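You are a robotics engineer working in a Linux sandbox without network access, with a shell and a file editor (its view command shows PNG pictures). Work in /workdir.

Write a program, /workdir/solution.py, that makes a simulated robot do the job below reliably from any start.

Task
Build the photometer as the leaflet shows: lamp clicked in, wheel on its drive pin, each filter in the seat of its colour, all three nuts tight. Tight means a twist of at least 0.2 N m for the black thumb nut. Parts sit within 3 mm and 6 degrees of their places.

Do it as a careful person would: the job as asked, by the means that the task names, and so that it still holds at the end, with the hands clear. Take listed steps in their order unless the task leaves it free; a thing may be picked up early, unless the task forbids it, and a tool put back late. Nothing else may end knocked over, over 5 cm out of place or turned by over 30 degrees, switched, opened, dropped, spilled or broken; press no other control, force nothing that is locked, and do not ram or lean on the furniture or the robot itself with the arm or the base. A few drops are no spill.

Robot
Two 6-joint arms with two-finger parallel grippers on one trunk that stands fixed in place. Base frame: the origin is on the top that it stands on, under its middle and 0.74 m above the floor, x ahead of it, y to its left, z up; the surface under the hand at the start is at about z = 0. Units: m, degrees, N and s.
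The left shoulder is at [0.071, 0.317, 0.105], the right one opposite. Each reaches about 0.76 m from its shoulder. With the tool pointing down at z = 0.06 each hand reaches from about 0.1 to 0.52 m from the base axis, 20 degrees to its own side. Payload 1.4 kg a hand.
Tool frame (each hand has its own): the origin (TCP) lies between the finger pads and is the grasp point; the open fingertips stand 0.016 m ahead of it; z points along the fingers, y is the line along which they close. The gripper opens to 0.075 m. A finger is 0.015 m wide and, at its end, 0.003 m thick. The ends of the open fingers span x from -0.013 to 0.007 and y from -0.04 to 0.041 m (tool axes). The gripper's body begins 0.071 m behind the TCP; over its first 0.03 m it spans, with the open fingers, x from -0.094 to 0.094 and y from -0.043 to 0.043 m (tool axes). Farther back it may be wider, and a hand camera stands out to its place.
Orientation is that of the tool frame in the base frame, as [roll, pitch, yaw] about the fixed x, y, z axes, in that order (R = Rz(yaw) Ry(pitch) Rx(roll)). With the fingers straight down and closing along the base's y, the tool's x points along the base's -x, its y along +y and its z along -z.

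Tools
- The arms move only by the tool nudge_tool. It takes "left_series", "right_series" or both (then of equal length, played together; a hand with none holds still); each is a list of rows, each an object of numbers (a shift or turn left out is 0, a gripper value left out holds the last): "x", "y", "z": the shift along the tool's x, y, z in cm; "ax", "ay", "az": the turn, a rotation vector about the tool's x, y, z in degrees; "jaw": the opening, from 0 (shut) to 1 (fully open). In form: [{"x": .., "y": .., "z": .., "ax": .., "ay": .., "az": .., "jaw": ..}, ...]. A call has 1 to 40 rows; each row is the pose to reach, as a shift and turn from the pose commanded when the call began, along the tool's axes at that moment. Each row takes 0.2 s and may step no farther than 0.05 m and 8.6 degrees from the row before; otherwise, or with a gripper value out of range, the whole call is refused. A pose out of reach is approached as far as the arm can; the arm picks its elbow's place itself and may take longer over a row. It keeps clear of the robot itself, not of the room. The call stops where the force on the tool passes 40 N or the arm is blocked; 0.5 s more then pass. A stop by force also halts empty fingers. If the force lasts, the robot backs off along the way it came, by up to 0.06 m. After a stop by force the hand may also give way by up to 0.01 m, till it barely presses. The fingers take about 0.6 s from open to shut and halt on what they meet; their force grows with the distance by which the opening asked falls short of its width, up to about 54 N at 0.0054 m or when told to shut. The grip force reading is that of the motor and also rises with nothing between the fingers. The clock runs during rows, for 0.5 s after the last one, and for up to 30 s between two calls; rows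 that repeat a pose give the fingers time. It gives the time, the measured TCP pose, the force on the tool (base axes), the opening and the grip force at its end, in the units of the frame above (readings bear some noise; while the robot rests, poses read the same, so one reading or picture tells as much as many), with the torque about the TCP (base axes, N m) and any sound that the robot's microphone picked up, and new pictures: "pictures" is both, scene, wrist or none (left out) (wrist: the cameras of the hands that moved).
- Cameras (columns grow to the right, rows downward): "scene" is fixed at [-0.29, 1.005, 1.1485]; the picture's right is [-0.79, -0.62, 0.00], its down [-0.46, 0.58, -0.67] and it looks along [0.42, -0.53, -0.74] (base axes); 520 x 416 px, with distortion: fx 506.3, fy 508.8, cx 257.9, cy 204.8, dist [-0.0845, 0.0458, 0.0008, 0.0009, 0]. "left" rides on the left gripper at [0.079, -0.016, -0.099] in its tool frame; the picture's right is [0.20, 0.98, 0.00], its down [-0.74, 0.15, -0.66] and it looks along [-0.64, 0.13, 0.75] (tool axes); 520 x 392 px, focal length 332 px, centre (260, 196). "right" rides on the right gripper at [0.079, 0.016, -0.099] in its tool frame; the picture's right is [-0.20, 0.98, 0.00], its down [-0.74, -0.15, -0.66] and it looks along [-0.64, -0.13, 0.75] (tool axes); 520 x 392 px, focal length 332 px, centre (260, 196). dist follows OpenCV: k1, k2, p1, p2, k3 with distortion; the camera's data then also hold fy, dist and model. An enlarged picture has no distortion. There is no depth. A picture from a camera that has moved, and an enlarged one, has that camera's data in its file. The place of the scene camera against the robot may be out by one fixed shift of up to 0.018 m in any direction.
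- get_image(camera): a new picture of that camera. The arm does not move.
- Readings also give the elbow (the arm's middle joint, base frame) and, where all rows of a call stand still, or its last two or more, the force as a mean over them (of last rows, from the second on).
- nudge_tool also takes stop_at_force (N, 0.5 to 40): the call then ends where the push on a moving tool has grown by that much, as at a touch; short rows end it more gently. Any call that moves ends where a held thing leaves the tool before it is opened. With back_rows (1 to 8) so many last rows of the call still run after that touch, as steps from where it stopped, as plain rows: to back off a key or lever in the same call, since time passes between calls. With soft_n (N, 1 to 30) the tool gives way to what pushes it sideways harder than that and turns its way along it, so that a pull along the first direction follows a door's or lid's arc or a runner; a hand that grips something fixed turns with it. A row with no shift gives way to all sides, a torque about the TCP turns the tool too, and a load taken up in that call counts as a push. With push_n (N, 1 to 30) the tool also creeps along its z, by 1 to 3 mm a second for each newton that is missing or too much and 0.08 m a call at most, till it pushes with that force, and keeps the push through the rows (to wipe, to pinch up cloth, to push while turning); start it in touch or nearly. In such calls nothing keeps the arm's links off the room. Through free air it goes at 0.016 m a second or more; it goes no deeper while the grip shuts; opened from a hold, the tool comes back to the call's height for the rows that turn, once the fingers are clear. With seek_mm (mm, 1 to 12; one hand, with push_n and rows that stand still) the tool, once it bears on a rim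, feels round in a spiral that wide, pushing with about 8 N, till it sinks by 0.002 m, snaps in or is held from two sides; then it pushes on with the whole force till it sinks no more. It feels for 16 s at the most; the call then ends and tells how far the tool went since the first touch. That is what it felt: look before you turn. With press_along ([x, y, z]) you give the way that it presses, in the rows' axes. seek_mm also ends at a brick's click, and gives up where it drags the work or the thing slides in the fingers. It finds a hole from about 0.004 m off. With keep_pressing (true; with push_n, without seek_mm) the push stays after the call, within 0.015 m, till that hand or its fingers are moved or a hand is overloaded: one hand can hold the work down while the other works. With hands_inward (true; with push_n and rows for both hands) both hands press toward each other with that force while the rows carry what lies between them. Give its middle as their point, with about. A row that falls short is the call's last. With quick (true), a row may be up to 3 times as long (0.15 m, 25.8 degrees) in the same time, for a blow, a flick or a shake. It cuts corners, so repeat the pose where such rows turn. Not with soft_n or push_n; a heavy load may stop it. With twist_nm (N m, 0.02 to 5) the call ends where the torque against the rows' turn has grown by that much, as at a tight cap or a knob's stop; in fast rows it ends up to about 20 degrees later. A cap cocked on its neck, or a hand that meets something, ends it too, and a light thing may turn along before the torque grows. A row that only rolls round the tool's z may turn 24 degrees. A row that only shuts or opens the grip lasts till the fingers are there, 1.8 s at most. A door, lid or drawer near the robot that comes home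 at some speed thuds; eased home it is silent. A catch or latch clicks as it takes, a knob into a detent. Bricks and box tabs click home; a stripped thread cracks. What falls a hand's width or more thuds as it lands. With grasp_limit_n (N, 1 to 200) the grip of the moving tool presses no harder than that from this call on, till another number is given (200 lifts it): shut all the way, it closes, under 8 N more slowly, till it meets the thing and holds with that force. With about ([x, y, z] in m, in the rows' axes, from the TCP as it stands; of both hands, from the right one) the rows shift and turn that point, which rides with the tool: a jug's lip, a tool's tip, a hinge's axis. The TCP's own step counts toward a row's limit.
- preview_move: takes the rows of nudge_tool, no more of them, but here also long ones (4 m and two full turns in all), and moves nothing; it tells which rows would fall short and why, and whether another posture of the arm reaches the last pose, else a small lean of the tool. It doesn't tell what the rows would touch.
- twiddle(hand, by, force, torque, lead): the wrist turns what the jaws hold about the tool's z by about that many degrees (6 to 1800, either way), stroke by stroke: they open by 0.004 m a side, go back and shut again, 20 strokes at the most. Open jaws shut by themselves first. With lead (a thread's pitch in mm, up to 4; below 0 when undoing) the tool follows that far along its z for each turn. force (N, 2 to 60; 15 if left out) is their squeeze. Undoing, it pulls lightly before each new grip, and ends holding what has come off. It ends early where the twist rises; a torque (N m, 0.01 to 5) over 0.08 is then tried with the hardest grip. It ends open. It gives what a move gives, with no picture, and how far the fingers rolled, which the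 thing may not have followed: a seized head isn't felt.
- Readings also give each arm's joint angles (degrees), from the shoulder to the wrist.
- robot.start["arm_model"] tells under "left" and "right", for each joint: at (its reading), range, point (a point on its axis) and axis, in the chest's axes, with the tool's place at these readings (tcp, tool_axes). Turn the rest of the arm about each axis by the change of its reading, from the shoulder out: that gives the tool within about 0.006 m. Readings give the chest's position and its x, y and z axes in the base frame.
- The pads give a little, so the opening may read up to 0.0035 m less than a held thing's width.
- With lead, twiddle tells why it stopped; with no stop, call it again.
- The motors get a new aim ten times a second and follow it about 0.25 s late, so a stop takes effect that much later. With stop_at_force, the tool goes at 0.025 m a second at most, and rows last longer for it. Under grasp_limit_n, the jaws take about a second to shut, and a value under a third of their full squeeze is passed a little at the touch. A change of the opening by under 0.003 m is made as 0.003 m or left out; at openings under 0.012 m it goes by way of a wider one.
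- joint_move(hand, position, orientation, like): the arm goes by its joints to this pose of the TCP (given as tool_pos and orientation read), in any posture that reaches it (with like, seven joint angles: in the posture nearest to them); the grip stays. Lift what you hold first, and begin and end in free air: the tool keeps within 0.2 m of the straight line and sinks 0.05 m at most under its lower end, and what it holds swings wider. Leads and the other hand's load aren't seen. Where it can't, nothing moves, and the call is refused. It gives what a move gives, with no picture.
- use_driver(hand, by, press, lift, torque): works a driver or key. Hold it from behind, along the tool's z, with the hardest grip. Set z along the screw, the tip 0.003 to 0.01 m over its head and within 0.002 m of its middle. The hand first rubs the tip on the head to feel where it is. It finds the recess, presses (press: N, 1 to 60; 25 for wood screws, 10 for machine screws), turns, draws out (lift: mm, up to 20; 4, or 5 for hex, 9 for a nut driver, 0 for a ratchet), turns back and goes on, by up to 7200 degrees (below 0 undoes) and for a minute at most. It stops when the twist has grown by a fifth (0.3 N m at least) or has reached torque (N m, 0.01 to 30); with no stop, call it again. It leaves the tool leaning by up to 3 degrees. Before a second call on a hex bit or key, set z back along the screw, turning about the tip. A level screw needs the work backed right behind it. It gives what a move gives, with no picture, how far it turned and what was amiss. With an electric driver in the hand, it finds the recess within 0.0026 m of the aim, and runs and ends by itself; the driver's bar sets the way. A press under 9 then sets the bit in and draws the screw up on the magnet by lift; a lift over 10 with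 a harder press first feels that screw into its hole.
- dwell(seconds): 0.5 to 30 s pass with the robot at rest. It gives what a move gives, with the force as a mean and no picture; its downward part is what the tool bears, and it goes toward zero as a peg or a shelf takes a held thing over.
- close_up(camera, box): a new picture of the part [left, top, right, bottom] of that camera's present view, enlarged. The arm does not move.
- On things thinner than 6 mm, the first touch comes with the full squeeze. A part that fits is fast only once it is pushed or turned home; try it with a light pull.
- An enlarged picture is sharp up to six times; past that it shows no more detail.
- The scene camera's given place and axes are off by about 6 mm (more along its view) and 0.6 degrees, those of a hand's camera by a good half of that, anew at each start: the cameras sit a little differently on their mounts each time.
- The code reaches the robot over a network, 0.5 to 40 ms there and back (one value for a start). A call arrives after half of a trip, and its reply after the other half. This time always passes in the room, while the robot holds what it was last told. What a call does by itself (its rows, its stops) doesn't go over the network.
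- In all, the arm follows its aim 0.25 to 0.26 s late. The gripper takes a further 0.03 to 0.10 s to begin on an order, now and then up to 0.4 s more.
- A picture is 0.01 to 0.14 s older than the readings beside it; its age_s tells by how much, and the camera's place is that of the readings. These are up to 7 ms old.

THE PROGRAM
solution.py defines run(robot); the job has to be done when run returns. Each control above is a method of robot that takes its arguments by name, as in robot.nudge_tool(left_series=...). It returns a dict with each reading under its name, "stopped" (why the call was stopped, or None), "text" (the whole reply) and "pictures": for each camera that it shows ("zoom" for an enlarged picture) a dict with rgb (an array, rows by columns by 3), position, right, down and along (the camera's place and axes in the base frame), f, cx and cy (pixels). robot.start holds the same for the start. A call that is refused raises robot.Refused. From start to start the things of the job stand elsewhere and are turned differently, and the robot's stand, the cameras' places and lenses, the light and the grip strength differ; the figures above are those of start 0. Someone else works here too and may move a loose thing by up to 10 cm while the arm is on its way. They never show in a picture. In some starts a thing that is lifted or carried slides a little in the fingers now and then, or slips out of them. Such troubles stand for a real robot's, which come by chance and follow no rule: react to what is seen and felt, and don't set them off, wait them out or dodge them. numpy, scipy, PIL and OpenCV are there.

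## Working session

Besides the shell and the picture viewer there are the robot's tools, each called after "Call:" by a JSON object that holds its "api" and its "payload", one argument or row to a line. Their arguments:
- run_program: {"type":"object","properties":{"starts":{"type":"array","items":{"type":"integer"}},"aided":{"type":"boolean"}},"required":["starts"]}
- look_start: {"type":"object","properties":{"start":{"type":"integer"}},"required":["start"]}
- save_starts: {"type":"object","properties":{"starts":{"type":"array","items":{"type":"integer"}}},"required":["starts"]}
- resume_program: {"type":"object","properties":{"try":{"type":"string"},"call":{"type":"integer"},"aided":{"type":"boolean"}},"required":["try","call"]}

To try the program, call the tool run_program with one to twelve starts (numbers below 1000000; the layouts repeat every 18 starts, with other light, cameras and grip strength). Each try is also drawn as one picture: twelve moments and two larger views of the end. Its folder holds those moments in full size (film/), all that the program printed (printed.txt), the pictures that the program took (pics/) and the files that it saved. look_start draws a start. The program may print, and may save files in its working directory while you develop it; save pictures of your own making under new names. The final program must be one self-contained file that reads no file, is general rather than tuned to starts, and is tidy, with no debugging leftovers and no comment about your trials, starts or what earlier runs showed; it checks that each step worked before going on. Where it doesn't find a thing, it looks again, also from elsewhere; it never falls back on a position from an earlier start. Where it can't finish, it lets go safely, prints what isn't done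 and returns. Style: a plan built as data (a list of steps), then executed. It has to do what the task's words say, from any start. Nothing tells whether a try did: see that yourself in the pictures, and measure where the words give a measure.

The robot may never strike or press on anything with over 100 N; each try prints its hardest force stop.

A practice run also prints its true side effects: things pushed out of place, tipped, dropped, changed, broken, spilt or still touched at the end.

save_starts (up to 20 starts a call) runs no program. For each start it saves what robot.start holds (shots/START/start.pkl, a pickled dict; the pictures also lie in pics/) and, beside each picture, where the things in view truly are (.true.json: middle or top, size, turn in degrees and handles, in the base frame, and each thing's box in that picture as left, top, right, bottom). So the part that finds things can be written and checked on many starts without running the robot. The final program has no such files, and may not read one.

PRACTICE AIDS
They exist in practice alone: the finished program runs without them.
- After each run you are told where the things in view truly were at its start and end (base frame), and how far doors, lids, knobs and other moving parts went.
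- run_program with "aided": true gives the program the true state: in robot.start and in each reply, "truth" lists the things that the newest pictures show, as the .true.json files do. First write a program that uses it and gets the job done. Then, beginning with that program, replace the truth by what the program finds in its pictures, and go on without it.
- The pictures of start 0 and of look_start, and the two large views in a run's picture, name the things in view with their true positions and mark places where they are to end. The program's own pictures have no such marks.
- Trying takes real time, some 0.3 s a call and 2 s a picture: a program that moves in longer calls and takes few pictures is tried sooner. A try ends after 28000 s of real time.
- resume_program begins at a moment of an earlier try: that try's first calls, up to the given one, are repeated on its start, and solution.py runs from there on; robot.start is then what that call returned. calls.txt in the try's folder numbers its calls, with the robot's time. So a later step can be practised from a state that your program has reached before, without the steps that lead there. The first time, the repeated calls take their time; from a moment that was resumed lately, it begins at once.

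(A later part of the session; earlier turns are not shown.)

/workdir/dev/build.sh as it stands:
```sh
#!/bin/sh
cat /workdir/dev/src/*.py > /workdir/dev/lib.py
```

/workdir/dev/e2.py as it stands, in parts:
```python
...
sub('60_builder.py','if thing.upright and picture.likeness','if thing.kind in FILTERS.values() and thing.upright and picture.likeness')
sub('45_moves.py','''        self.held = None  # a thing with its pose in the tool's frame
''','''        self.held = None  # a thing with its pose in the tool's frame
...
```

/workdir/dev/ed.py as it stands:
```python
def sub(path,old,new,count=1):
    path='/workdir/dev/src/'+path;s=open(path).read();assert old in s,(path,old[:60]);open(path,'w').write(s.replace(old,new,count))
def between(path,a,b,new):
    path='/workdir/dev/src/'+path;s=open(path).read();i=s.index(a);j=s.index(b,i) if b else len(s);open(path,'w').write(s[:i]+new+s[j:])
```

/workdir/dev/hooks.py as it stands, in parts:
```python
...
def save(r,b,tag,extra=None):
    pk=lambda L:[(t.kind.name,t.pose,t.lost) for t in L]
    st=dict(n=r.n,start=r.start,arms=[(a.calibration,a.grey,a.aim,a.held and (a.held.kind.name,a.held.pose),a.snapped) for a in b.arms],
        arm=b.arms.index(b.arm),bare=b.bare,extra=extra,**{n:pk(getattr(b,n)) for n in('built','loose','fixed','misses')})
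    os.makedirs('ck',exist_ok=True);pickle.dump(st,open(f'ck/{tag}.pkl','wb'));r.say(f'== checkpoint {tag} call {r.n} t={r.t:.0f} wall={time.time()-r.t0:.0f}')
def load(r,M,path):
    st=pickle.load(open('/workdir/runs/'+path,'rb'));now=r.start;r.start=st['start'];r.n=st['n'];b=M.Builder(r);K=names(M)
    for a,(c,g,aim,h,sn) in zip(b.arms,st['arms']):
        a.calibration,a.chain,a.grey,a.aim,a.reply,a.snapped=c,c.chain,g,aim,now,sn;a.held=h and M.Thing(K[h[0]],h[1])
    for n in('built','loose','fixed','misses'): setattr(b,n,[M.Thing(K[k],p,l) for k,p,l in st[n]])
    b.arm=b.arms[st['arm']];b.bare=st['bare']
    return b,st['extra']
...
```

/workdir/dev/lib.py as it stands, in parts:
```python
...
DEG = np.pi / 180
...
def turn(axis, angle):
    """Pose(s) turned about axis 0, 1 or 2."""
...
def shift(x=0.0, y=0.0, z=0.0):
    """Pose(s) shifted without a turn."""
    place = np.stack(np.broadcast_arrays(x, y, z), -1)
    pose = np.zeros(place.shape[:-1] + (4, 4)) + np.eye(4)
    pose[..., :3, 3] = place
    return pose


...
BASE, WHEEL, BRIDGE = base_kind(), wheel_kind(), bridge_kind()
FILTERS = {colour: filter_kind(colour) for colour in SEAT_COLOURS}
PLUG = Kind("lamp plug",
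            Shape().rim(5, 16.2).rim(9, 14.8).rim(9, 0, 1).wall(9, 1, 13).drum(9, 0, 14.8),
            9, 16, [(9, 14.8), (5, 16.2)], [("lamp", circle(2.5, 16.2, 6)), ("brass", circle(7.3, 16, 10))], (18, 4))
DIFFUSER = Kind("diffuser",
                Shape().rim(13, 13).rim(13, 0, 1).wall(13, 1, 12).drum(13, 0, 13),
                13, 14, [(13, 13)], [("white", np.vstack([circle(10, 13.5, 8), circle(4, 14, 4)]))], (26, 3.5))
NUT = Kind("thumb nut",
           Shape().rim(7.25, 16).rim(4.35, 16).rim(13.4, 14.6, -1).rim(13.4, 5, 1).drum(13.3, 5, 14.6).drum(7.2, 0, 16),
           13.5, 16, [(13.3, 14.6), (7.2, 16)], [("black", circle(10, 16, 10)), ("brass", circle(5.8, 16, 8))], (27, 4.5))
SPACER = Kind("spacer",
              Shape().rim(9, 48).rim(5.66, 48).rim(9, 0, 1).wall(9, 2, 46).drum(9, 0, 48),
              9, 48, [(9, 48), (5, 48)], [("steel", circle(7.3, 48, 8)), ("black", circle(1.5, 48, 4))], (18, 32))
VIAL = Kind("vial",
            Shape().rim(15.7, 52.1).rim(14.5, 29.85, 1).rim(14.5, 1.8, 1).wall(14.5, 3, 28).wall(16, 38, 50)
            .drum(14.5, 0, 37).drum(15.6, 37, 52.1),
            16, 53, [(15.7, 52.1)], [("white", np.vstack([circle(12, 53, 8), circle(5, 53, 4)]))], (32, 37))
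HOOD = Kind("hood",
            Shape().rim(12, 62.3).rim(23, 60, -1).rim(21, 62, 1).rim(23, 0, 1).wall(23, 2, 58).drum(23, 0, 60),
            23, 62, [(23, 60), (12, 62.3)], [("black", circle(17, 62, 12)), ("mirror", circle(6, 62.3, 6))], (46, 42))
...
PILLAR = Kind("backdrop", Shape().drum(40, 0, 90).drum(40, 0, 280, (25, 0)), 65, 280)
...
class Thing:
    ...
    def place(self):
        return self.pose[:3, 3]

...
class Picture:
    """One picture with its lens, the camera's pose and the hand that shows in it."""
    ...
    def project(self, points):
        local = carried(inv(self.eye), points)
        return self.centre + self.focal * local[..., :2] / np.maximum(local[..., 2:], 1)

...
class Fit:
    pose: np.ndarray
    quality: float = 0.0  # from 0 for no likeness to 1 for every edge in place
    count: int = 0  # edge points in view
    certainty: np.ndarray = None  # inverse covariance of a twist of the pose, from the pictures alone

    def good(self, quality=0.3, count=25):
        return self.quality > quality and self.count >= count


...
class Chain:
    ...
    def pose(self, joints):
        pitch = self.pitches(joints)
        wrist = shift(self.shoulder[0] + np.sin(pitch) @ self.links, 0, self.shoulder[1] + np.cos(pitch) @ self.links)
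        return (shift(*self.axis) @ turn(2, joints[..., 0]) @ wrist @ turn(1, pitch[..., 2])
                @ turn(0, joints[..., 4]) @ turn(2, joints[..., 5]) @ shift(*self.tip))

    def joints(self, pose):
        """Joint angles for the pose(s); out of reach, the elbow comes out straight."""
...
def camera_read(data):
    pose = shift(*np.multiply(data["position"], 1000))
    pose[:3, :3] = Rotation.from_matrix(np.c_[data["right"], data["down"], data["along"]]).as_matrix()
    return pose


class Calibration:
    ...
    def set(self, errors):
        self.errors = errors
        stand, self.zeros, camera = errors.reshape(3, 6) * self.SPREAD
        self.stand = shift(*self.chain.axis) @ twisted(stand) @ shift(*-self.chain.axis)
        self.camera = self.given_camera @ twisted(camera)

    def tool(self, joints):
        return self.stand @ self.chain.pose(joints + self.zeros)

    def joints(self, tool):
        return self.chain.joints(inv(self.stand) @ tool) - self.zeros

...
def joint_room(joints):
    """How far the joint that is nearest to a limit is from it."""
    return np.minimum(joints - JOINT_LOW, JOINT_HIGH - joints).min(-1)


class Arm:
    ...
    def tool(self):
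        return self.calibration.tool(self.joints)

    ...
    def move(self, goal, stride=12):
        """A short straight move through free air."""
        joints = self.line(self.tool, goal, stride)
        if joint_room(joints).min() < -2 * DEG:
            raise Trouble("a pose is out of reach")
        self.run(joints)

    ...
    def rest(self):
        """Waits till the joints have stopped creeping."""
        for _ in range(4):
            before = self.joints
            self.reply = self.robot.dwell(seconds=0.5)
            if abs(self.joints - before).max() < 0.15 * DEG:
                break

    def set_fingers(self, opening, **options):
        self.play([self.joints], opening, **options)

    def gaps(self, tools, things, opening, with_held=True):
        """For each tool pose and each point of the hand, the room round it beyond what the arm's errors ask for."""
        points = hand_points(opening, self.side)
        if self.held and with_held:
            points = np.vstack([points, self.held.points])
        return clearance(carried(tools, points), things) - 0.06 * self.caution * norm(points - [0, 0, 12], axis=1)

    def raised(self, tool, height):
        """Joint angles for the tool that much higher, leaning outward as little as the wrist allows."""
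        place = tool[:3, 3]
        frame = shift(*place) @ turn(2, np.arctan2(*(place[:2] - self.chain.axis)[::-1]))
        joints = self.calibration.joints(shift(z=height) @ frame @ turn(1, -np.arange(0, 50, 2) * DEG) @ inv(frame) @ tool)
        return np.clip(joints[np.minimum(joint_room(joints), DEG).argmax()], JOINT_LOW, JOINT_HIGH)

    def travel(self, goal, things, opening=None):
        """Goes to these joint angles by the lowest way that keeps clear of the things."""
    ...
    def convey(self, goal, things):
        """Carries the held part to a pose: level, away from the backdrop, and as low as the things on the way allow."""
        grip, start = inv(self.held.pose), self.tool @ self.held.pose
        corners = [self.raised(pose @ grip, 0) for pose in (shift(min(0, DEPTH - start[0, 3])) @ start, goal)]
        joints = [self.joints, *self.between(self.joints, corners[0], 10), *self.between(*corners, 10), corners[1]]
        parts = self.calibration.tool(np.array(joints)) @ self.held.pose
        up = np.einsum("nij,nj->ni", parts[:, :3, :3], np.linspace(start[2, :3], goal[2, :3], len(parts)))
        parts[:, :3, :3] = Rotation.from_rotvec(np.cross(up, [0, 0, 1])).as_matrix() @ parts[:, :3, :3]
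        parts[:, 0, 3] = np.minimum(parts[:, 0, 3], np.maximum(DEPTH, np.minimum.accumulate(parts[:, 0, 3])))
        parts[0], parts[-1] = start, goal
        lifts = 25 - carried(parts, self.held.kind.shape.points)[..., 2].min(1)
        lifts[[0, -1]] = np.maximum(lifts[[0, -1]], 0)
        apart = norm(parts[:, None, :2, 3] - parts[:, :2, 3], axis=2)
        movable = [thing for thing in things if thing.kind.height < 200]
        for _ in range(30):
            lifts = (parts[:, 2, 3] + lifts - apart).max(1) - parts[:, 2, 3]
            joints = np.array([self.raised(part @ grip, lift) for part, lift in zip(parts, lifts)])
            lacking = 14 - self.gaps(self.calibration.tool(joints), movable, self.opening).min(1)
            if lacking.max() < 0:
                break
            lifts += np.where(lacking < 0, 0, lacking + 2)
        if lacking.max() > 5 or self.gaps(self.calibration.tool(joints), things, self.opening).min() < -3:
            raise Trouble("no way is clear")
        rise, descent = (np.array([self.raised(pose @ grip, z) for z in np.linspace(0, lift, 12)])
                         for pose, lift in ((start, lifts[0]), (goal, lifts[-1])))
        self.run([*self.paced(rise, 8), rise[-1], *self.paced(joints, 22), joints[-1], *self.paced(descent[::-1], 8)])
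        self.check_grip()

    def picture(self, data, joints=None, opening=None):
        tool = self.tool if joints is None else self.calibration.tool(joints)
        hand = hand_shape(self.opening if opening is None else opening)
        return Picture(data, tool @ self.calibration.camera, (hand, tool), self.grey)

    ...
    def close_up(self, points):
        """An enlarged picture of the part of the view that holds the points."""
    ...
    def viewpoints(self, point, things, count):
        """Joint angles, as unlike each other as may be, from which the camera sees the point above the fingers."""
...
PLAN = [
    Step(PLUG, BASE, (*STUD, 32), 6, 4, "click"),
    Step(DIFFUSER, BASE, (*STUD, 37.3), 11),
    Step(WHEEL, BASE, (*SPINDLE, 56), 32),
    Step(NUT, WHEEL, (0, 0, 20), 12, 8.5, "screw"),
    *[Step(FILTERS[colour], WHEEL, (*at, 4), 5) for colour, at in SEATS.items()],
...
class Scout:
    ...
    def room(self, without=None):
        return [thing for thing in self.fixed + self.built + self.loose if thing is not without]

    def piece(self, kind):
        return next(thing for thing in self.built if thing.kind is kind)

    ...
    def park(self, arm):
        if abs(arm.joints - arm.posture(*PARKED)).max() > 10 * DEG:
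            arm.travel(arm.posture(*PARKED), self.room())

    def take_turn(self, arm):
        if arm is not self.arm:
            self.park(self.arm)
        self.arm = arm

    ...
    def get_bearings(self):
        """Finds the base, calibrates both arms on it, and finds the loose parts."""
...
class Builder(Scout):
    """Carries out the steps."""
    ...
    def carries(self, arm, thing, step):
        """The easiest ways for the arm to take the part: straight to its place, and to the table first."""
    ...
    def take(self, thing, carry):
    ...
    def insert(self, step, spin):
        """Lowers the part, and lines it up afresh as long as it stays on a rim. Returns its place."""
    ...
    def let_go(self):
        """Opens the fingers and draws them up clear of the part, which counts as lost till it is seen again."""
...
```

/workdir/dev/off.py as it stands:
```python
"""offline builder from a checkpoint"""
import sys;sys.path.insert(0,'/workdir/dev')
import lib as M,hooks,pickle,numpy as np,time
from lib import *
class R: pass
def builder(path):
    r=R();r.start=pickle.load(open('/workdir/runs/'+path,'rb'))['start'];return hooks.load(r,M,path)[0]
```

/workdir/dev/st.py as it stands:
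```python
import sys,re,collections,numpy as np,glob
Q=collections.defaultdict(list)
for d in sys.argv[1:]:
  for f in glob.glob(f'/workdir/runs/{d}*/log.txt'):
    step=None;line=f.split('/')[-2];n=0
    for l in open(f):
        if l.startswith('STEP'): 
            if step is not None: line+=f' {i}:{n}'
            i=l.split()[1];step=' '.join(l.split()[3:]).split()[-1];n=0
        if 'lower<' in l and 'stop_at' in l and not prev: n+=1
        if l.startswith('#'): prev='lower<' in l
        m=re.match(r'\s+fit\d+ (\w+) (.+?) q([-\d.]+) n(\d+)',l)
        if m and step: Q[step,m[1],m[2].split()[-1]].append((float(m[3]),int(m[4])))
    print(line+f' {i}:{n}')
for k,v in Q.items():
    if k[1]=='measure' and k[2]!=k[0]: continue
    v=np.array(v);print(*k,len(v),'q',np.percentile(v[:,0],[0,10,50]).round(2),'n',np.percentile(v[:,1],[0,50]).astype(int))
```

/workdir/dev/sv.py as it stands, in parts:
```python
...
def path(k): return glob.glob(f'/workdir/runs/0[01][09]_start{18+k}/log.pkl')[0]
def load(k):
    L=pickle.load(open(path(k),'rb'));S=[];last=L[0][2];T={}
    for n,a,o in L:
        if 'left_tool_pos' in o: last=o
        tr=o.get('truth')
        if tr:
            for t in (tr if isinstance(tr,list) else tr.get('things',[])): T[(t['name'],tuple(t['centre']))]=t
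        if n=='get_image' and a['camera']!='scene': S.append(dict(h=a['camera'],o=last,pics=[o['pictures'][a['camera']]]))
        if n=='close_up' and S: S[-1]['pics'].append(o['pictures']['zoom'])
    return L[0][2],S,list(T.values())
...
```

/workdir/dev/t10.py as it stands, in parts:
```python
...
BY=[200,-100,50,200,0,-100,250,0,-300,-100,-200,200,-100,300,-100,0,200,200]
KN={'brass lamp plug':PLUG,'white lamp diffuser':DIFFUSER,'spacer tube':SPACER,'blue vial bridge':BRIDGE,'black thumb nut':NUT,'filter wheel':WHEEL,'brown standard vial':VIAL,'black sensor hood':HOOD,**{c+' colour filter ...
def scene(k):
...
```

View /workdir/runs/030_start60/film.png

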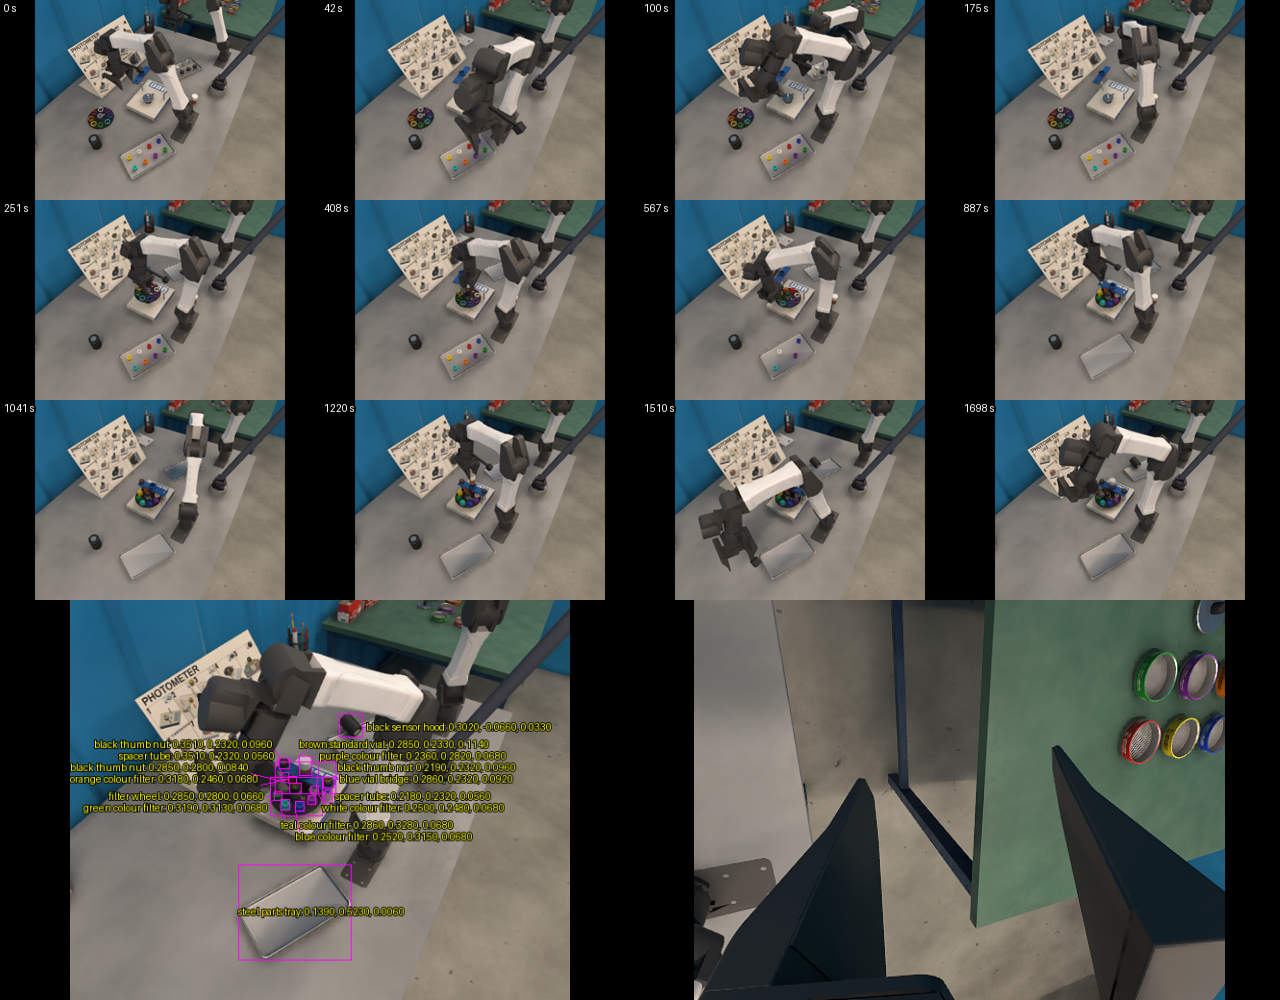

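```bash
cd /workdir/runs; python ../dev/st.py 030 | head -6; grep -n -A40 'STEP 14 0' 030_start64/log.txt | cut -c1-170 | head -34; grep -B4 -A3 'left the tool' 030_start60/log.txt 030_start43/log.txt | cut -c1-330
```

```text
030_start64 0:1 1:1 2:1 3:1 4:1 5:1 6:1 7:1 8:1 9:1 10:1 11:1 12:1 13:0 13:1 14:0 14:0 14:0 14:0 14:0 14:0 14:0 14:0 14:0 14:0 14:0 14:0
030_start36 0:1 1:1 2:1 3:3 4:1 5:1 6:1 7:1 8:1 9:1 10:1 11:1 12:1 13:1 14:2 15:1 16:1 17:2 18:1
030_start60 0:1 1:1 2:1 3:2 4:1 5:1 6:1 7:1 8:1 9:1 10:1 11:1 12:0 12:1 13:1 14:1 15:1 16:1 17:1 18:0 18:0
030_start49 0:1 1:1 2:0 2:2 3:1 4:1 5:1 6:1 7:1 8:1 9:1 10:1 11:0 11:1 12:1 13:1 14:1 15:1 16:1 17:0 17:2 18:1
030_start43 0:1 1:1 2:1 3:1 4:1 5:1 6:1 7:1 8:1 9:1 10:1 11:2 12:1 13:1 14:0 14:1 15:2 16:1 17:1 18:2
030_start39 0:1 1:1 2:1 3:3 4:0 4:1 5:1 6:1 7:1 8:1 9:1 10:1 11:1 12:1 13:1 14:1 15:1 16:1 17:1 18:1
612:STEP 14 0 bridge
613-#573 824s r run<travel 14 p[ 519.7 -401.9   84. ] F[ 1.6 -0.3  0.7] T[0.01, 0.1, -0.09] o52.8 
614-  fit259 measure bridge q0.89 n221 at[ 539.6 -398.8    4.1] d[ 0.6  1.1  1.7 -0.5 -0.   0.5]
615-  fit260 measure bridge q0.90 n221 at[ 539.2 -398.8    4.4] d[-0.4 -0.   0.3 -0.4 -0.  -0. ]
616-#577 827s r run<move 5 p[ 523.1 -395.9   41.7] F[ 0.6 -0.2  2.2] T[-0.05, 0.08, -0.04] o52.8 
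617-#578 828s r run<move 2 p[ 522.1 -395.7   37.3] F[-3.8  1.1  1.8] T[-0.02, 0.11, -0.05] o52.8 
618-  fit261 measure bridge q0.89 n283 at[ 539.4 -399.3    3.6] d[ 0.3 -0.5 -0.8 -0.6 -0.  -0.1]
619-#580 829s r run<move 3 p[ 523.5 -396.8   27.5] F[ 0.1 -0.5  2.9] T[-0.01, 0.1, -0.05] o52.8 
620-#581 830s r run<move 2 p[ 523.1 -395.6   22. ] F[-0.2 -0.6  2. ] T[0.0, 0.07, 0.01] o52.8 
621-#582 832s r set_fingers<take 1 p[ 523.6 -396.    21.5] F[-5.9  1.7 -0.1] T[-0.02, -0.03, -0.01] o36.0 {'grasp_limit_n': 40}
622-!! 14 0 Trouble('no way is clear') convey<attempt
623-== checkpoint 14_1 call 582 t=832 wall=1262
624-STEP 14 1 bridge
625-!! 14 1 Trouble('no way is clear') convey<set_down<attempt
626-== checkpoint 14_2 call 582 t=832 wall=1265
627-STEP 14 2 bridge
628-!! 14 2 Trouble('no way is clear') convey<set_down<attempt
629-== checkpoint 14_3 call 582 t=832 wall=1268
630-STEP 14 3 bridge
631-!! 14 3 Trouble('no way is clear') convey<set_down<attempt
632-== checkpoint 14_4 call 582 t=832 wall=1271
633-STEP 14 4 bridge
634-!! 14 4 Trouble('no way is clear') convey<set_down<attempt
635-== checkpoint 14_5 call 582 t=832 wall=1274
636-STEP 14 5 bridge
637-!! 14 5 Trouble('no way is clear') convey<set_down<attempt
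638-== checkpoint 14_6 call 582 t=832 wall=1277
639-STEP 14 6 bridge
640-!! 14 6 Trouble('no way is clear') convey<set_down<attempt
641-== checkpoint 14_7 call 582 t=832 wall=1280
642-STEP 14 7 bridge
643-!! 14 7 Trouble('no way is clear') convey<set_down<attempt
644-== checkpoint 14_8 call 582 t=832 wall=1283
645-STEP 14 8 bridge
030_start60/log.txt-  fit241 measure spacer q0.78 n128 at[ 223.1 -140.8    6.8] d[-0.7 -0.9  0.4 -0.5  0.2  0. ]
030_start60/log.txt-#518 713s l run<move 4 p[ 224.8 -152.3   65.8] F[ 3.7 -9.2  1.5] T[0.04, -0.03, 0.07] o33.5 
030_start60/log.txt-#519 714s l run<move 2 p[ 223.8 -152.2   61.8] F[ 3.5 -9.1  1.5] T[0.06, 0.0, 0.05] o33.5 
030_start60/log.txt-#520 715s l set_fingers<take 1 p[ 224.4 -153.3   63.4] F[ 2.7 -8.2  3.8] T[0.05, 0.07, -0.01] o16.6 {'grasp_limit_n': 40}
030_start60/log.txt:#521 718s l run<convey 32 p[ 224.8 -155.3   96.6] F[-0.2  1.6  0.5] T[-0.03, 0.03, 0.0] o0.0  stopped in row 6 (left hand): the held thing left the tool; the commanded pose is now the measured one
030_start60/log.txt-!! 12 0 Trouble('the spacer slipped out') play<run<convey<attempt
030_start60/log.txt-== checkpoint 12_1 call 521 t=718 wall=1058
030_start60/log.txt-STEP 12 1 spacer
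--
030_start60/log.txt-#808 1243s l run<move 2 p[361.4 607.5  62.9] F[-4.3 -4.1 -0.5] T[0.01, 0.08, 0.03] o61.9 
030_start60/log.txt-#809 1244s l run<move 2 p[362.2 607.4  63.1] F[2.1 1.5 2.9] T[-0.04, 0.04, -0.01] o61.9 
030_start60/log.txt-#810 1245s l run<move 2 p[361.3 608.3  62.9] F[ 0.9 -0.2 -1. ] T[0.01, 0.02, 0.02] o61.9 
030_start60/log.txt-#811 1246s l set_fingers<take 1 p[362.7 609.2  64.6] F[1.2 2.3 2.7] T[-0.01, 0.03, 0.0] o44.6 {'grasp_limit_n': 40}
030_start60/log.txt:#812 1253s l run<convey 29 p[287.6 226.8 215. ] F[ 0.4 -0.1 -1. ] T[0.05, -0.09, -0.01] o16.9  heard: thud stopped in row 29 (left hand): the held thing left the tool; the commanded pose is now the measured one
030_start60/log.txt-!! 18 0 Trouble('the hood slipped out') play<run<convey<attempt
030_start60/log.txt-== checkpoint 18_1 call 812 t=1253 wall=2177
030_start60/log.txt-STEP 18 1 hood
--
030_start43/log.txt-  fit260 measure bridge q0.88 n290 at[444.7  14.1   0.7] d[ 0.6 -0.8 -0.4 -0.3 -0.3 -0.2]
030_start43/log.txt-#576 862s r run<move 4 p[439.   10.5  29.5] F[6.7 6.1 0. ] T[-0.04, 0.01, 0.01] o53.3 
030_start43/log.txt-#577 863s r run<move 2 p[439.2  10.6  29.5] F[7.1 5.6 1.2] T[-0.03, 0.07, 0.03] o53.3 
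030_start43/log.txt-#578 865s r set_fingers<take 1 p[441.7  12.6  32.6] F[-5.7 -4.4 -2.1] T[0.02, -0.02, -0.03] o35.8 {'grasp_limit_n': 40}
030_start43/log.txt:#579 869s r run<convey 23 p[344.4  -5.  147. ] F[-1.3 -1.5 -2.4] T[-0.07, 0.01, -0.06] o0.0  stopped in row 16 (right hand): the held thing left the tool; the commanded pose is now the measured one
030_start43/log.txt-!! 14 0 Trouble('the bridge slipped out') play<run<convey<attempt
030_start43/log.txt-== checkpoint 14_1 call 579 t=869 wall=1274
030_start43/log.txt-STEP 14 1 bridge
```

```bash
cd /workdir/dev
cat > /tmp/a.py <<'EOF'
from off import *
b=builder('030_start64/ck/14_1.pkl');arm=b.arm
import re
l=[x for x in open('/workdir/runs/030_start64/log.txt') if x.startswith('#582')][0]
arm.reply=dict(arm.reply);P=arm.aim;arm.reply['right_tool_pos']=P[:3,3]/1000;arm.reply['right_orientation']=Rotation.from_matrix(P[:3,:3]).as_euler('xyz',degrees=True);arm.reply['right_opening']=.036
print(arm.caution,arm.joints/DEG,(arm.tool@arm.held.pose)[:3,3])
print([(t.place[:2].round()) for t in b.fixed if t.kind is PILLAR and -600<t.place[1]<-200])
for t in b.room():
    g=arm.gaps(arm.tool[None],[t],36)[0];h=arm.gaps(arm.tool[None],[t],36,False)[0]
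    if g.min()<-1 and t.kind is PILLAR: print(t.kind.name,t.place,g.min(),h.min())
print(arm.gaps(arm.tool[None],[],36).min())
EOF
PYTHONPATH=. python /tmp/a.py; python - <<'EOF'
import json,glob
f=sorted(glob.glob('/workdir/shots/*/pics/*scene*.true.json')+glob.glob('/workdir/shots/*/*scene*.true.json'))[0];d=json.load(open(f));print(f);print([t for t in (d if isinstance(d,list) else d['things']) if 'hood' in t['name']])
EOF
```

```text
/workdir/shots/0/pics/000_scene.true.json
[{'name': 'black sensor hood', 'centre': [0.361, 0.668, 0.031], 'size': [0.046, 0.046, 0.062], 'yaw': 41.0, 'tilt': 0, 'foot_top_z': [0.0, 0.062], 'box': [124, 300, 147, 328]}]Traceback (most recent call last):
  File "/tmp/a.py", line 1, in <module>
    from off import *
  File "/workdir/dev/off.py", line 3, in <module>
    import lib as M,hooks,pickle,numpy as np,time
  File "/workdir/dev/lib.py", line 10, in <module>
    import cv2
ModuleNotFoundError: No module named 'cv2'
```

```bash
cd /workdir/dev; echo $PYTHONPATH; cp /tmp/a.py a_.py; python a_.py
```

```text
1.0 [-16.4  27.6  98.8  20.1 -18.9 -20.6] [ 538.9 -398.6    4.1]
[array([ 705., -490.]), array([ 660., -460.]), array([ 625., -430.]), array([ 610., -400.]), array([ 610., -370.]), array([ 610., -340.]), array([ 610., -310.]), array([ 610., -280.]), array([ 610., -250.]), array([ 610., -220.])]
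backdrop [ 625. -430.    0.] -8.690060561138726 13.355186416725102
backdrop [ 610. -400.    0.] -3.45432153068148 10.862101530600036
-0.9351951308403663
```

```bash
cd /workdir/dev; cat > /tmp/e.py <<'EOF'
import sys;sys.path.insert(0,'/workdir/dev')
from ed import *
sub('45_moves.py','''        if lacking.max() > 5 or self.gaps(self.calibration.tool(joints), things, self.opening).min() < -3:
''','''        gaps = self.gaps(self.calibration.tool(joints), things, self.opening).min(1)
        if lacking.max() > 5 or gaps.min() < min(0, gaps[0], gaps[-1]) - 3:
''')
EOF
python /tmp/e.py; sh build.sh; cat > ../solution.py <<'EOF'
import sys;sys.path.insert(0,'/workdir/dev')
import lib as M,hooks,pickle,traceback
from lib import *
NAME={PLUG:'brass lamp plug',DIFFUSER:'white lamp diffuser',SPACER:'spacer tube',BRIDGE:'blue vial bridge',NUT:'black thumb nut',WHEEL:'filter wheel',VIAL:'brown standard vial',HOOD:'black sensor hood',**{k:c+' colour filter' for c,k in FILTERS.items()}}
def pk(p): return (p.eye,p.hand[1],p.hand[0].blocks,p.grey,dict(p.data,rgb=cv2.imencode('.png',p.data['rgb'])[1]))
def run(robot):
    r=hooks.Dev(robot,M,False);b=Builder(r);b.get_bearings();hooks.save(r,b,'0_0',0)
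    rng=np.random.default_rng(int(1e6*robot.start['left_tool_pos'][0]));L=b.arms[0];log=[];shown=set();done=[]
    order=[HOOD,VIAL,SPACER,FILTERS['white'],DIFFUSER,PLUG,NUT,FILTERS['red'],FILTERS['blue'],SPACER,NUT,FILTERS['teal'],FILTERS['yellow'],BRIDGE,WHEEL]
    for kind in order:
      try:
        step=next(s for s in PLAN if s.kind is kind)
        opts=[(next(b.carries(a,t,step)),t) for t in b.loose if t.kind is kind and not t.lost and t not in done for a in b.arms]
        c,t=min(opts,key=lambda o:o[0].cost+30*(o[0].arm is not L));arm=c.arm
        if c.cost==np.inf: continue
        try: b.take(t,c)
        except Trouble:
            if arm.held: b.let_go()
            continue
        arm.move(arm.calibration.tool(arm.raised(arm.tool,50)))
        if arm is L and kind not in shown:
            shown.add(kind);arm.travel(np.array([100,0,70,-25,0,0])*DEG,b.room());arm.rest()
            d=robot.start['pictures']['scene'];u,v=Picture(d,camera_read(d)).project(arm.tool[None,:3,3])[0];w=60 if kind.period else 43
            u=np.clip(u,w,519-w);v=np.clip(v,w,415-w)
            z=r.close_up(camera='scene',box=[int(u-w),int(v-w*.8),int(u+w),int(v+w*.8)])['pictures']['zoom'];cv2.imwrite(f'under_{kind.name.replace(" ","_")}.png',z['rgb'][...,::-1])
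        for _ in range(3000):
            base=b.piece(BASE).place
            p=np.r_[base[:2]+rng.uniform(-90,90,2),rng.uniform(90,150)] if rng.random()<.12 else np.r_[rng.uniform(150,400),arm.chain.axis[1]+rng.uniform(-280,280),rng.uniform(45,110)]
            T=shift(*p)@turn(2,rng.uniform(0,7))@turn(0,np.pi)@turn(1,rng.choice([-1,1])*rng.uniform(*((0,15) if kind.period else (40,75)))*DEG)
            q=arm.calibration.joints(T)
            if joint_room(q)>3*DEG and arm.gaps(T[None],b.room(),75).min()>8 and min(norm(o.place[:2]-p[:2])-o.kind.radius for o in b.loose)>25+kind.radius: break
        arm.travel(q,b.room());arm.set_fingers(75);arm.held=None;r.dwell(seconds=2);b.park(arm)
        def truth(o): return [x for x in o.get('truth') or [] if x['name']==NAME[kind] and all(norm(1000*np.array(x['centre'][:2])-(k.pose@shift(z=k.kind.height/2))[:2,3])>22 for k in b.loose if k.kind is kind)]
        tr=truth(r.get_image(camera='scene'));pt=1000*np.array(tr[0]['centre']) if tr else p*[1,1,0.1]
        a=min(b.arms,key=lambda a:norm(a.chain.axis-pt[:2]));views=[]
        for stop in a.viewpoints(pt+np.r_[rng.uniform(-40,40,2),0],b.room(),3):
            b.take_turn(a);a.travel(stop,b.room(),75);a.rest();o=r.get_image(camera=a.side);tr=truth(o) or tr
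            if tr: pt=1000*np.array(tr[0]['centre'])
            R=np.hypot(kind.radius,kind.height/2)+8
            views.append((pk(a.picture(o['pictures'][a.side])),pk(a.close_up(pt+R*np.vstack([np.eye(3),-np.eye(3)])))))
        log.append(dict(kind=kind.name,truth=tr,drop=p,views=views,room=[(k.kind.name,k.pose) for k in b.room() if not k.lost],bare=b.bare));pickle.dump(log,open('fallen.pkl','wb'))
        r.say('DROP',kind.name,p,tr)
        new=Thing(kind,shift(*pt[:2]));b.loose.append(new);done.append(new)
      except Exception as e:
        print(kind.name,repr(e));r.say(traceback.format_exc())
        for a in b.arms:
            if a.held: a.set_fingers(75);a.held=None
EOF
```

```text
(no output)
```

Call:
{"api": "run_program", "payload": {
  "starts": [67,78,54,57],
  "aided": true
}}

```text
start 67: the program ran to its end; ended at 915 s after 574 calls; force stops 0; side effects: none; picture: runs/031_start67/film.png
truly, at the start (base frame, m): white lamp diffuser middle [0.206, 0.059, 0.011], turned -66.0 degrees; filter wheel middle [0.475, 0.738, 0.01], turned 97.0 degrees; red colour filter middle [0.323, 0.569, 0.012], turned -86.0 degrees; orange colour filter middle [0.268, 0.616, 0.012], turned -86.0 degrees; yellow colour filter middle [0.317, 0.669, 0.012], turned -86.0 degrees; green colour filter middle [0.274, 0.516, 0.012], turned -86.0 degrees; teal colour filter middle [0.265, 0.666, 0.012], turned -86.0 degrees; blue colour filter middle [0.326, 0.519, 0.012], turned -86.0 degrees; purple colour filter middle [0.271, 0.566, 0.012], turned -86.0 degrees; white colour filter middle [0.32, 0.619, 0.012], turned -86.0 degrees; spacer tube middle [0.227, 0.013, 0.028], turned -66.0 degrees; spacer tube middle [0.247, -0.032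, 0.028], turned -66.0 degrees; blue vial bridge middle [0.49, 0.183, 0.012], turned -177.0 degrees; brown standard vial middle [0.516, -0.139, 0.027], turned 115.0 degrees; black sensor hood middle [0.124, 0.456, 0.031], turned 146.0 degrees; brass lamp plug middle [0.138, 0.083, 0.012], turned -66.0 degrees
truly, at the end (base frame, m): white lamp diffuser middle [0.149, 0.161, 0.007], turned -115.0 degrees; filter wheel middle [0.387, 0.572, 0.018], turned 117.0 degrees; red colour filter middle [0.264, 0.438, 0.008], turned -60.0 degrees; orange colour filter middle [0.267, 0.616, 0.012], turned -87.0 degrees; yellow colour filter middle [0.215, 0.151, 0.008], turned 92.0 degrees; green colour filter middle [0.274, 0.516, 0.012], turned -86.0 degrees; teal colour filter middle [0.178, 0.588, 0.008], turned -150.0 degrees; blue colour filter middle [0.289, 0.613, 0.014], turned -34.0 degrees; purple colour filter middle [0.271, 0.566, 0.012], turned -86.0 degrees; spacer tube middle [0.396, 0.351, 0.041], turned -75.0 degrees; spacer tube middle [0.223, 0.262, 0.009], turned 177.0 degrees; black sensor hood middle [0.264, 0.232, 0.055], turned -44.0 degrees; brass lamp plug middle [0.172, 0.087, 0.012], turned -83.0 degrees; black thumb nut middle [0.159, 0.037, 0.012], turned -66.0 degrees; black thumb nut middle [0.391, 0.393, 0.04], turned 106.0 degrees; black thumb nut middle [0.397, 0.489, 0.008], turned 58.0 degrees

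start 78: the program ran to its end; ended at 901 s after 527 calls; force stops 1, the hardest at 48 N; side effects: none; picture: runs/031_start78/film.png
truly, at the start (base frame, m): white lamp diffuser middle [0.281, -0.053, 0.011], turned -118.0 degrees; filter wheel middle [0.449, 0.474, 0.01], turned -5.0 degrees; red colour filter middle [0.15, 0.489, 0.012], turned -117.0 degrees; orange colour filter middle [0.127, 0.558, 0.012], turned -117.0 degrees; yellow colour filter middle [0.196, 0.578, 0.012], turned -117.0 degrees; green colour filter middle [0.081, 0.469, 0.012], turned -117.0 degrees; teal colour filter middle [0.15, 0.602, 0.012], turned -117.0 degrees; blue colour filter middle [0.128, 0.445, 0.012], turned -117.0 degrees; purple colour filter middle [0.104, 0.513, 0.012], turned -117.0 degrees; white colour filter middle [0.173, 0.534, 0.012], turned -117.0 degrees; spacer tube middle [0.257, -0.097, 0.028], turned -118.0 degrees; spacer tube middle [0.233, -0.141, 0.028], turned -118.0 degrees; blue vial bridge middle [0.441, 0.105, 0.012], turned -176.0 degrees; brown standard vial middle [0.082, 0.147, 0.027], turned 159.0 degrees; black sensor hood middle [0.364, 0.6, 0.031], turned -105.0 degrees; brass lamp plug middle [0.259, 0.016, 0.012], turned -118.0 degrees
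truly, at the end (base frame, m): white lamp diffuser middle [0.224, 0.315, 0.039], turned 81.0 degrees; filter wheel middle [0.407, 0.434, 0.01], turned 163.0 degrees; orange colour filter middle [0.127, 0.558, 0.012], turned -117.0 degrees; yellow colour filter middle [0.153, 0.3, 0.01], turned 180.0 degrees; green colour filter middle [0.081, 0.469, 0.012], turned -117.0 degrees; blue colour filter middle [0.315, 0.488, 0.01], turned -11.0 degrees; purple colour filter middle [0.104, 0.513, 0.012], turned -117.0 degrees; white colour filter middle [0.173, 0.534, 0.012], turned -117.0 degrees; spacer tube middle [0.217, 0.498, 0.009], turned -49.0 degrees; spacer tube middle [0.39, 0.225, 0.009], turned -180.0 degrees; blue vial bridge middle [0.363, 0.208, 0.019], turned 179.0 degrees; brown standard vial middle [0.317, 0.576, 0.016], turned 179.0 degrees; black sensor hood middle [0.31, 0.08, 0.023], turned -173.0 degrees; black thumb nut middle [0.274, 0.074, 0.013], turned -163.0 degrees; black thumb nut middle [0.188, -0.116, 0.012], turned -118.0 degrees; photometer base middle [0.253, 0.234, 0.05], turned -99.0 degrees

start 54: the program ran to its end; ended at 940 s after 556 calls; force stops 0; side effects: ph bridge on the floor; picture: runs/031_start54/film.png
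truly, at the start (base frame, m): white lamp diffuser middle [0.372, -0.059, 0.011], turned -126.0 degrees; filter wheel middle [0.441, 0.468, 0.01], turned -36.0 degrees; red colour filter middle [0.238, 0.467, 0.012], turned -74.0 degrees; orange colour filter middle [0.174, 0.5, 0.012], turned -74.0 degrees; yellow colour filter middle [0.21, 0.563, 0.012], turned -74.0 degrees; green colour filter middle [0.202, 0.404, 0.012], turned -74.0 degrees; teal colour filter middle [0.16, 0.548, 0.012], turned -74.0 degrees; blue colour filter middle [0.252, 0.419, 0.012], turned -74.0 degrees; purple colour filter middle [0.188, 0.452, 0.012], turned -74.0 degrees; white colour filter middle [0.224, 0.515, 0.012], turned -74.0 degrees; spacer tube middle [0.343, -0.1, 0.028], turned -126.0 degrees; spacer tube middle [0.314, -0.14, 0.028], turned -126.0 degrees; blue vial bridge middle [0.463, -0.283, 0.012], turned 89.0 degrees; brown standard vial middle [0.5, -0.063, 0.027], turned -14.0 degrees; black sensor hood middle [0.361, 0.668, 0.031], turned 41.0 degrees; brass lamp plug middle [0.359, 0.012, 0.012], turned -126.0 degrees
truly, at the end (base frame, m): white lamp diffuser middle [0.354, 0.581, 0.007], turned 23.0 degrees; filter wheel middle [0.405, 0.419, 0.01], turned -39.0 degrees; red colour filter middle [0.347, 0.111, 0.04], turned -174.0 degrees; orange colour filter middle [0.174, 0.5, 0.012], turned -74.0 degrees; yellow colour filter middle [0.365, 0.145, 0.04], turned 35.0 degrees; green colour filter middle [0.202, 0.404, 0.012], turned -74.0 degrees; teal colour filter middle [0.55, 0.264, 0.008], turned 168.0 degrees; blue colour filter middle [0.252, 0.419, 0.012], turned -74.0 degrees; purple colour filter middle [0.188, 0.452, 0.012], turned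 -74.0 degrees; white colour filter middle [0.301, 0.18, 0.04], turned -6.0 degrees; spacer tube middle [0.315, 0.338, 0.009], turned 165.0 degrees; spacer tube middle [0.28, 0.492, 0.017], turned -133.0 degrees; blue vial bridge middle [0.389, -0.651, -0.728], turned 33.0 degrees; brown standard vial middle [0.214, 0.206, 0.027], turned -76.0 degrees; black sensor hood middle [0.183, 0.065, 0.023], turned -129.0 degrees; brass lamp plug middle [0.439, 0.083, 0.008], turned 67.0 degrees

start 57: the program ran to its end; ended at 948 s after 558 calls; force stops 0; side effects: none; picture: runs/031_start57/film.png
truly, at the start (base frame, m): white lamp diffuser middle [0.191, -0.03, 0.011], turned -88.0 degrees; filter wheel middle [0.443, 0.45, 0.01], turned -35.0 degrees; red colour filter middle [0.287, 0.474, 0.012], turned -85.0 degrees; orange colour filter middle [0.231, 0.52, 0.012], turned -85.0 degrees; yellow colour filter middle [0.279, 0.574, 0.012], turned -85.0 degrees; green colour filter middle [0.239, 0.42, 0.012], turned -85.0 degrees; teal colour filter middle [0.227, 0.57, 0.012], turned -85.0 degrees; blue colour filter middle [0.291, 0.424, 0.012], turned -85.0 degrees; purple colour filter middle [0.235, 0.47, 0.012], turned -85.0 degrees; white colour filter middle [0.283, 0.524, 0.012], turned -85.0 degrees; spacer tube middle [0.193, -0.08, 0.028], turned -88.0 degrees; spacer tube middle [0.195, -0.13, 0.028], turned -88.0 degrees; blue vial bridge middle [0.541, -0.021, 0.012], turned 110.0 degrees; brown standard vial middle [0.407, -0.213, 0.027], turned -144.0 degrees; black sensor hood middle [0.49, 0.622, 0.031], turned -27.0 degrees; brass lamp plug middle [0.138, 0.018, 0.012], turned -88.0 degrees
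truly, at the end (base frame, m): white lamp diffuser middle [0.42, 0.022, 0.013], turned -109.0 degrees; filter wheel middle [0.446, 0.45, 0.01], turned -37.0 degrees; red colour filter middle [0.269, 0.237, 0.04], turned 174.0 degrees; yellow colour filter middle [0.309, 0.054, 0.008], turned 151.0 degrees; green colour filter middle [0.239, 0.42, 0.012], turned -85.0 degrees; blue colour filter middle [0.354, 0.416, 0.01], turned -103.0 degrees; purple colour filter middle [0.23, 0.465, 0.012], turned -82.0 degrees; spacer tube middle [0.378, 0.241, 0.041], turned -177.0 degrees; spacer tube middle [0.387, 0.133, 0.041], turned 119.0 degrees; blue vial bridge middle [0.219, 0.618, 0.022], turned -9.0 degrees; brown standard vial middle [0.172, 0.161, 0.016], turned 54.0 degrees; black sensor hood middle [0.41, 0.29, 0.055], turned 156.0 degrees; brass lamp plug middle [0.141, 0.29, 0.008], turned -1.0 degrees; black thumb nut middle [0.152, 0.11, 0.013], turned -81.0 degrees; black thumb nut middle [0.141, -0.082, 0.012], turned -88.0 degrees; steel parts tray middle [0.259, 0.497, 0.006], turned -85.0 degrees
wheel Trouble('the wheel slipped out')
```

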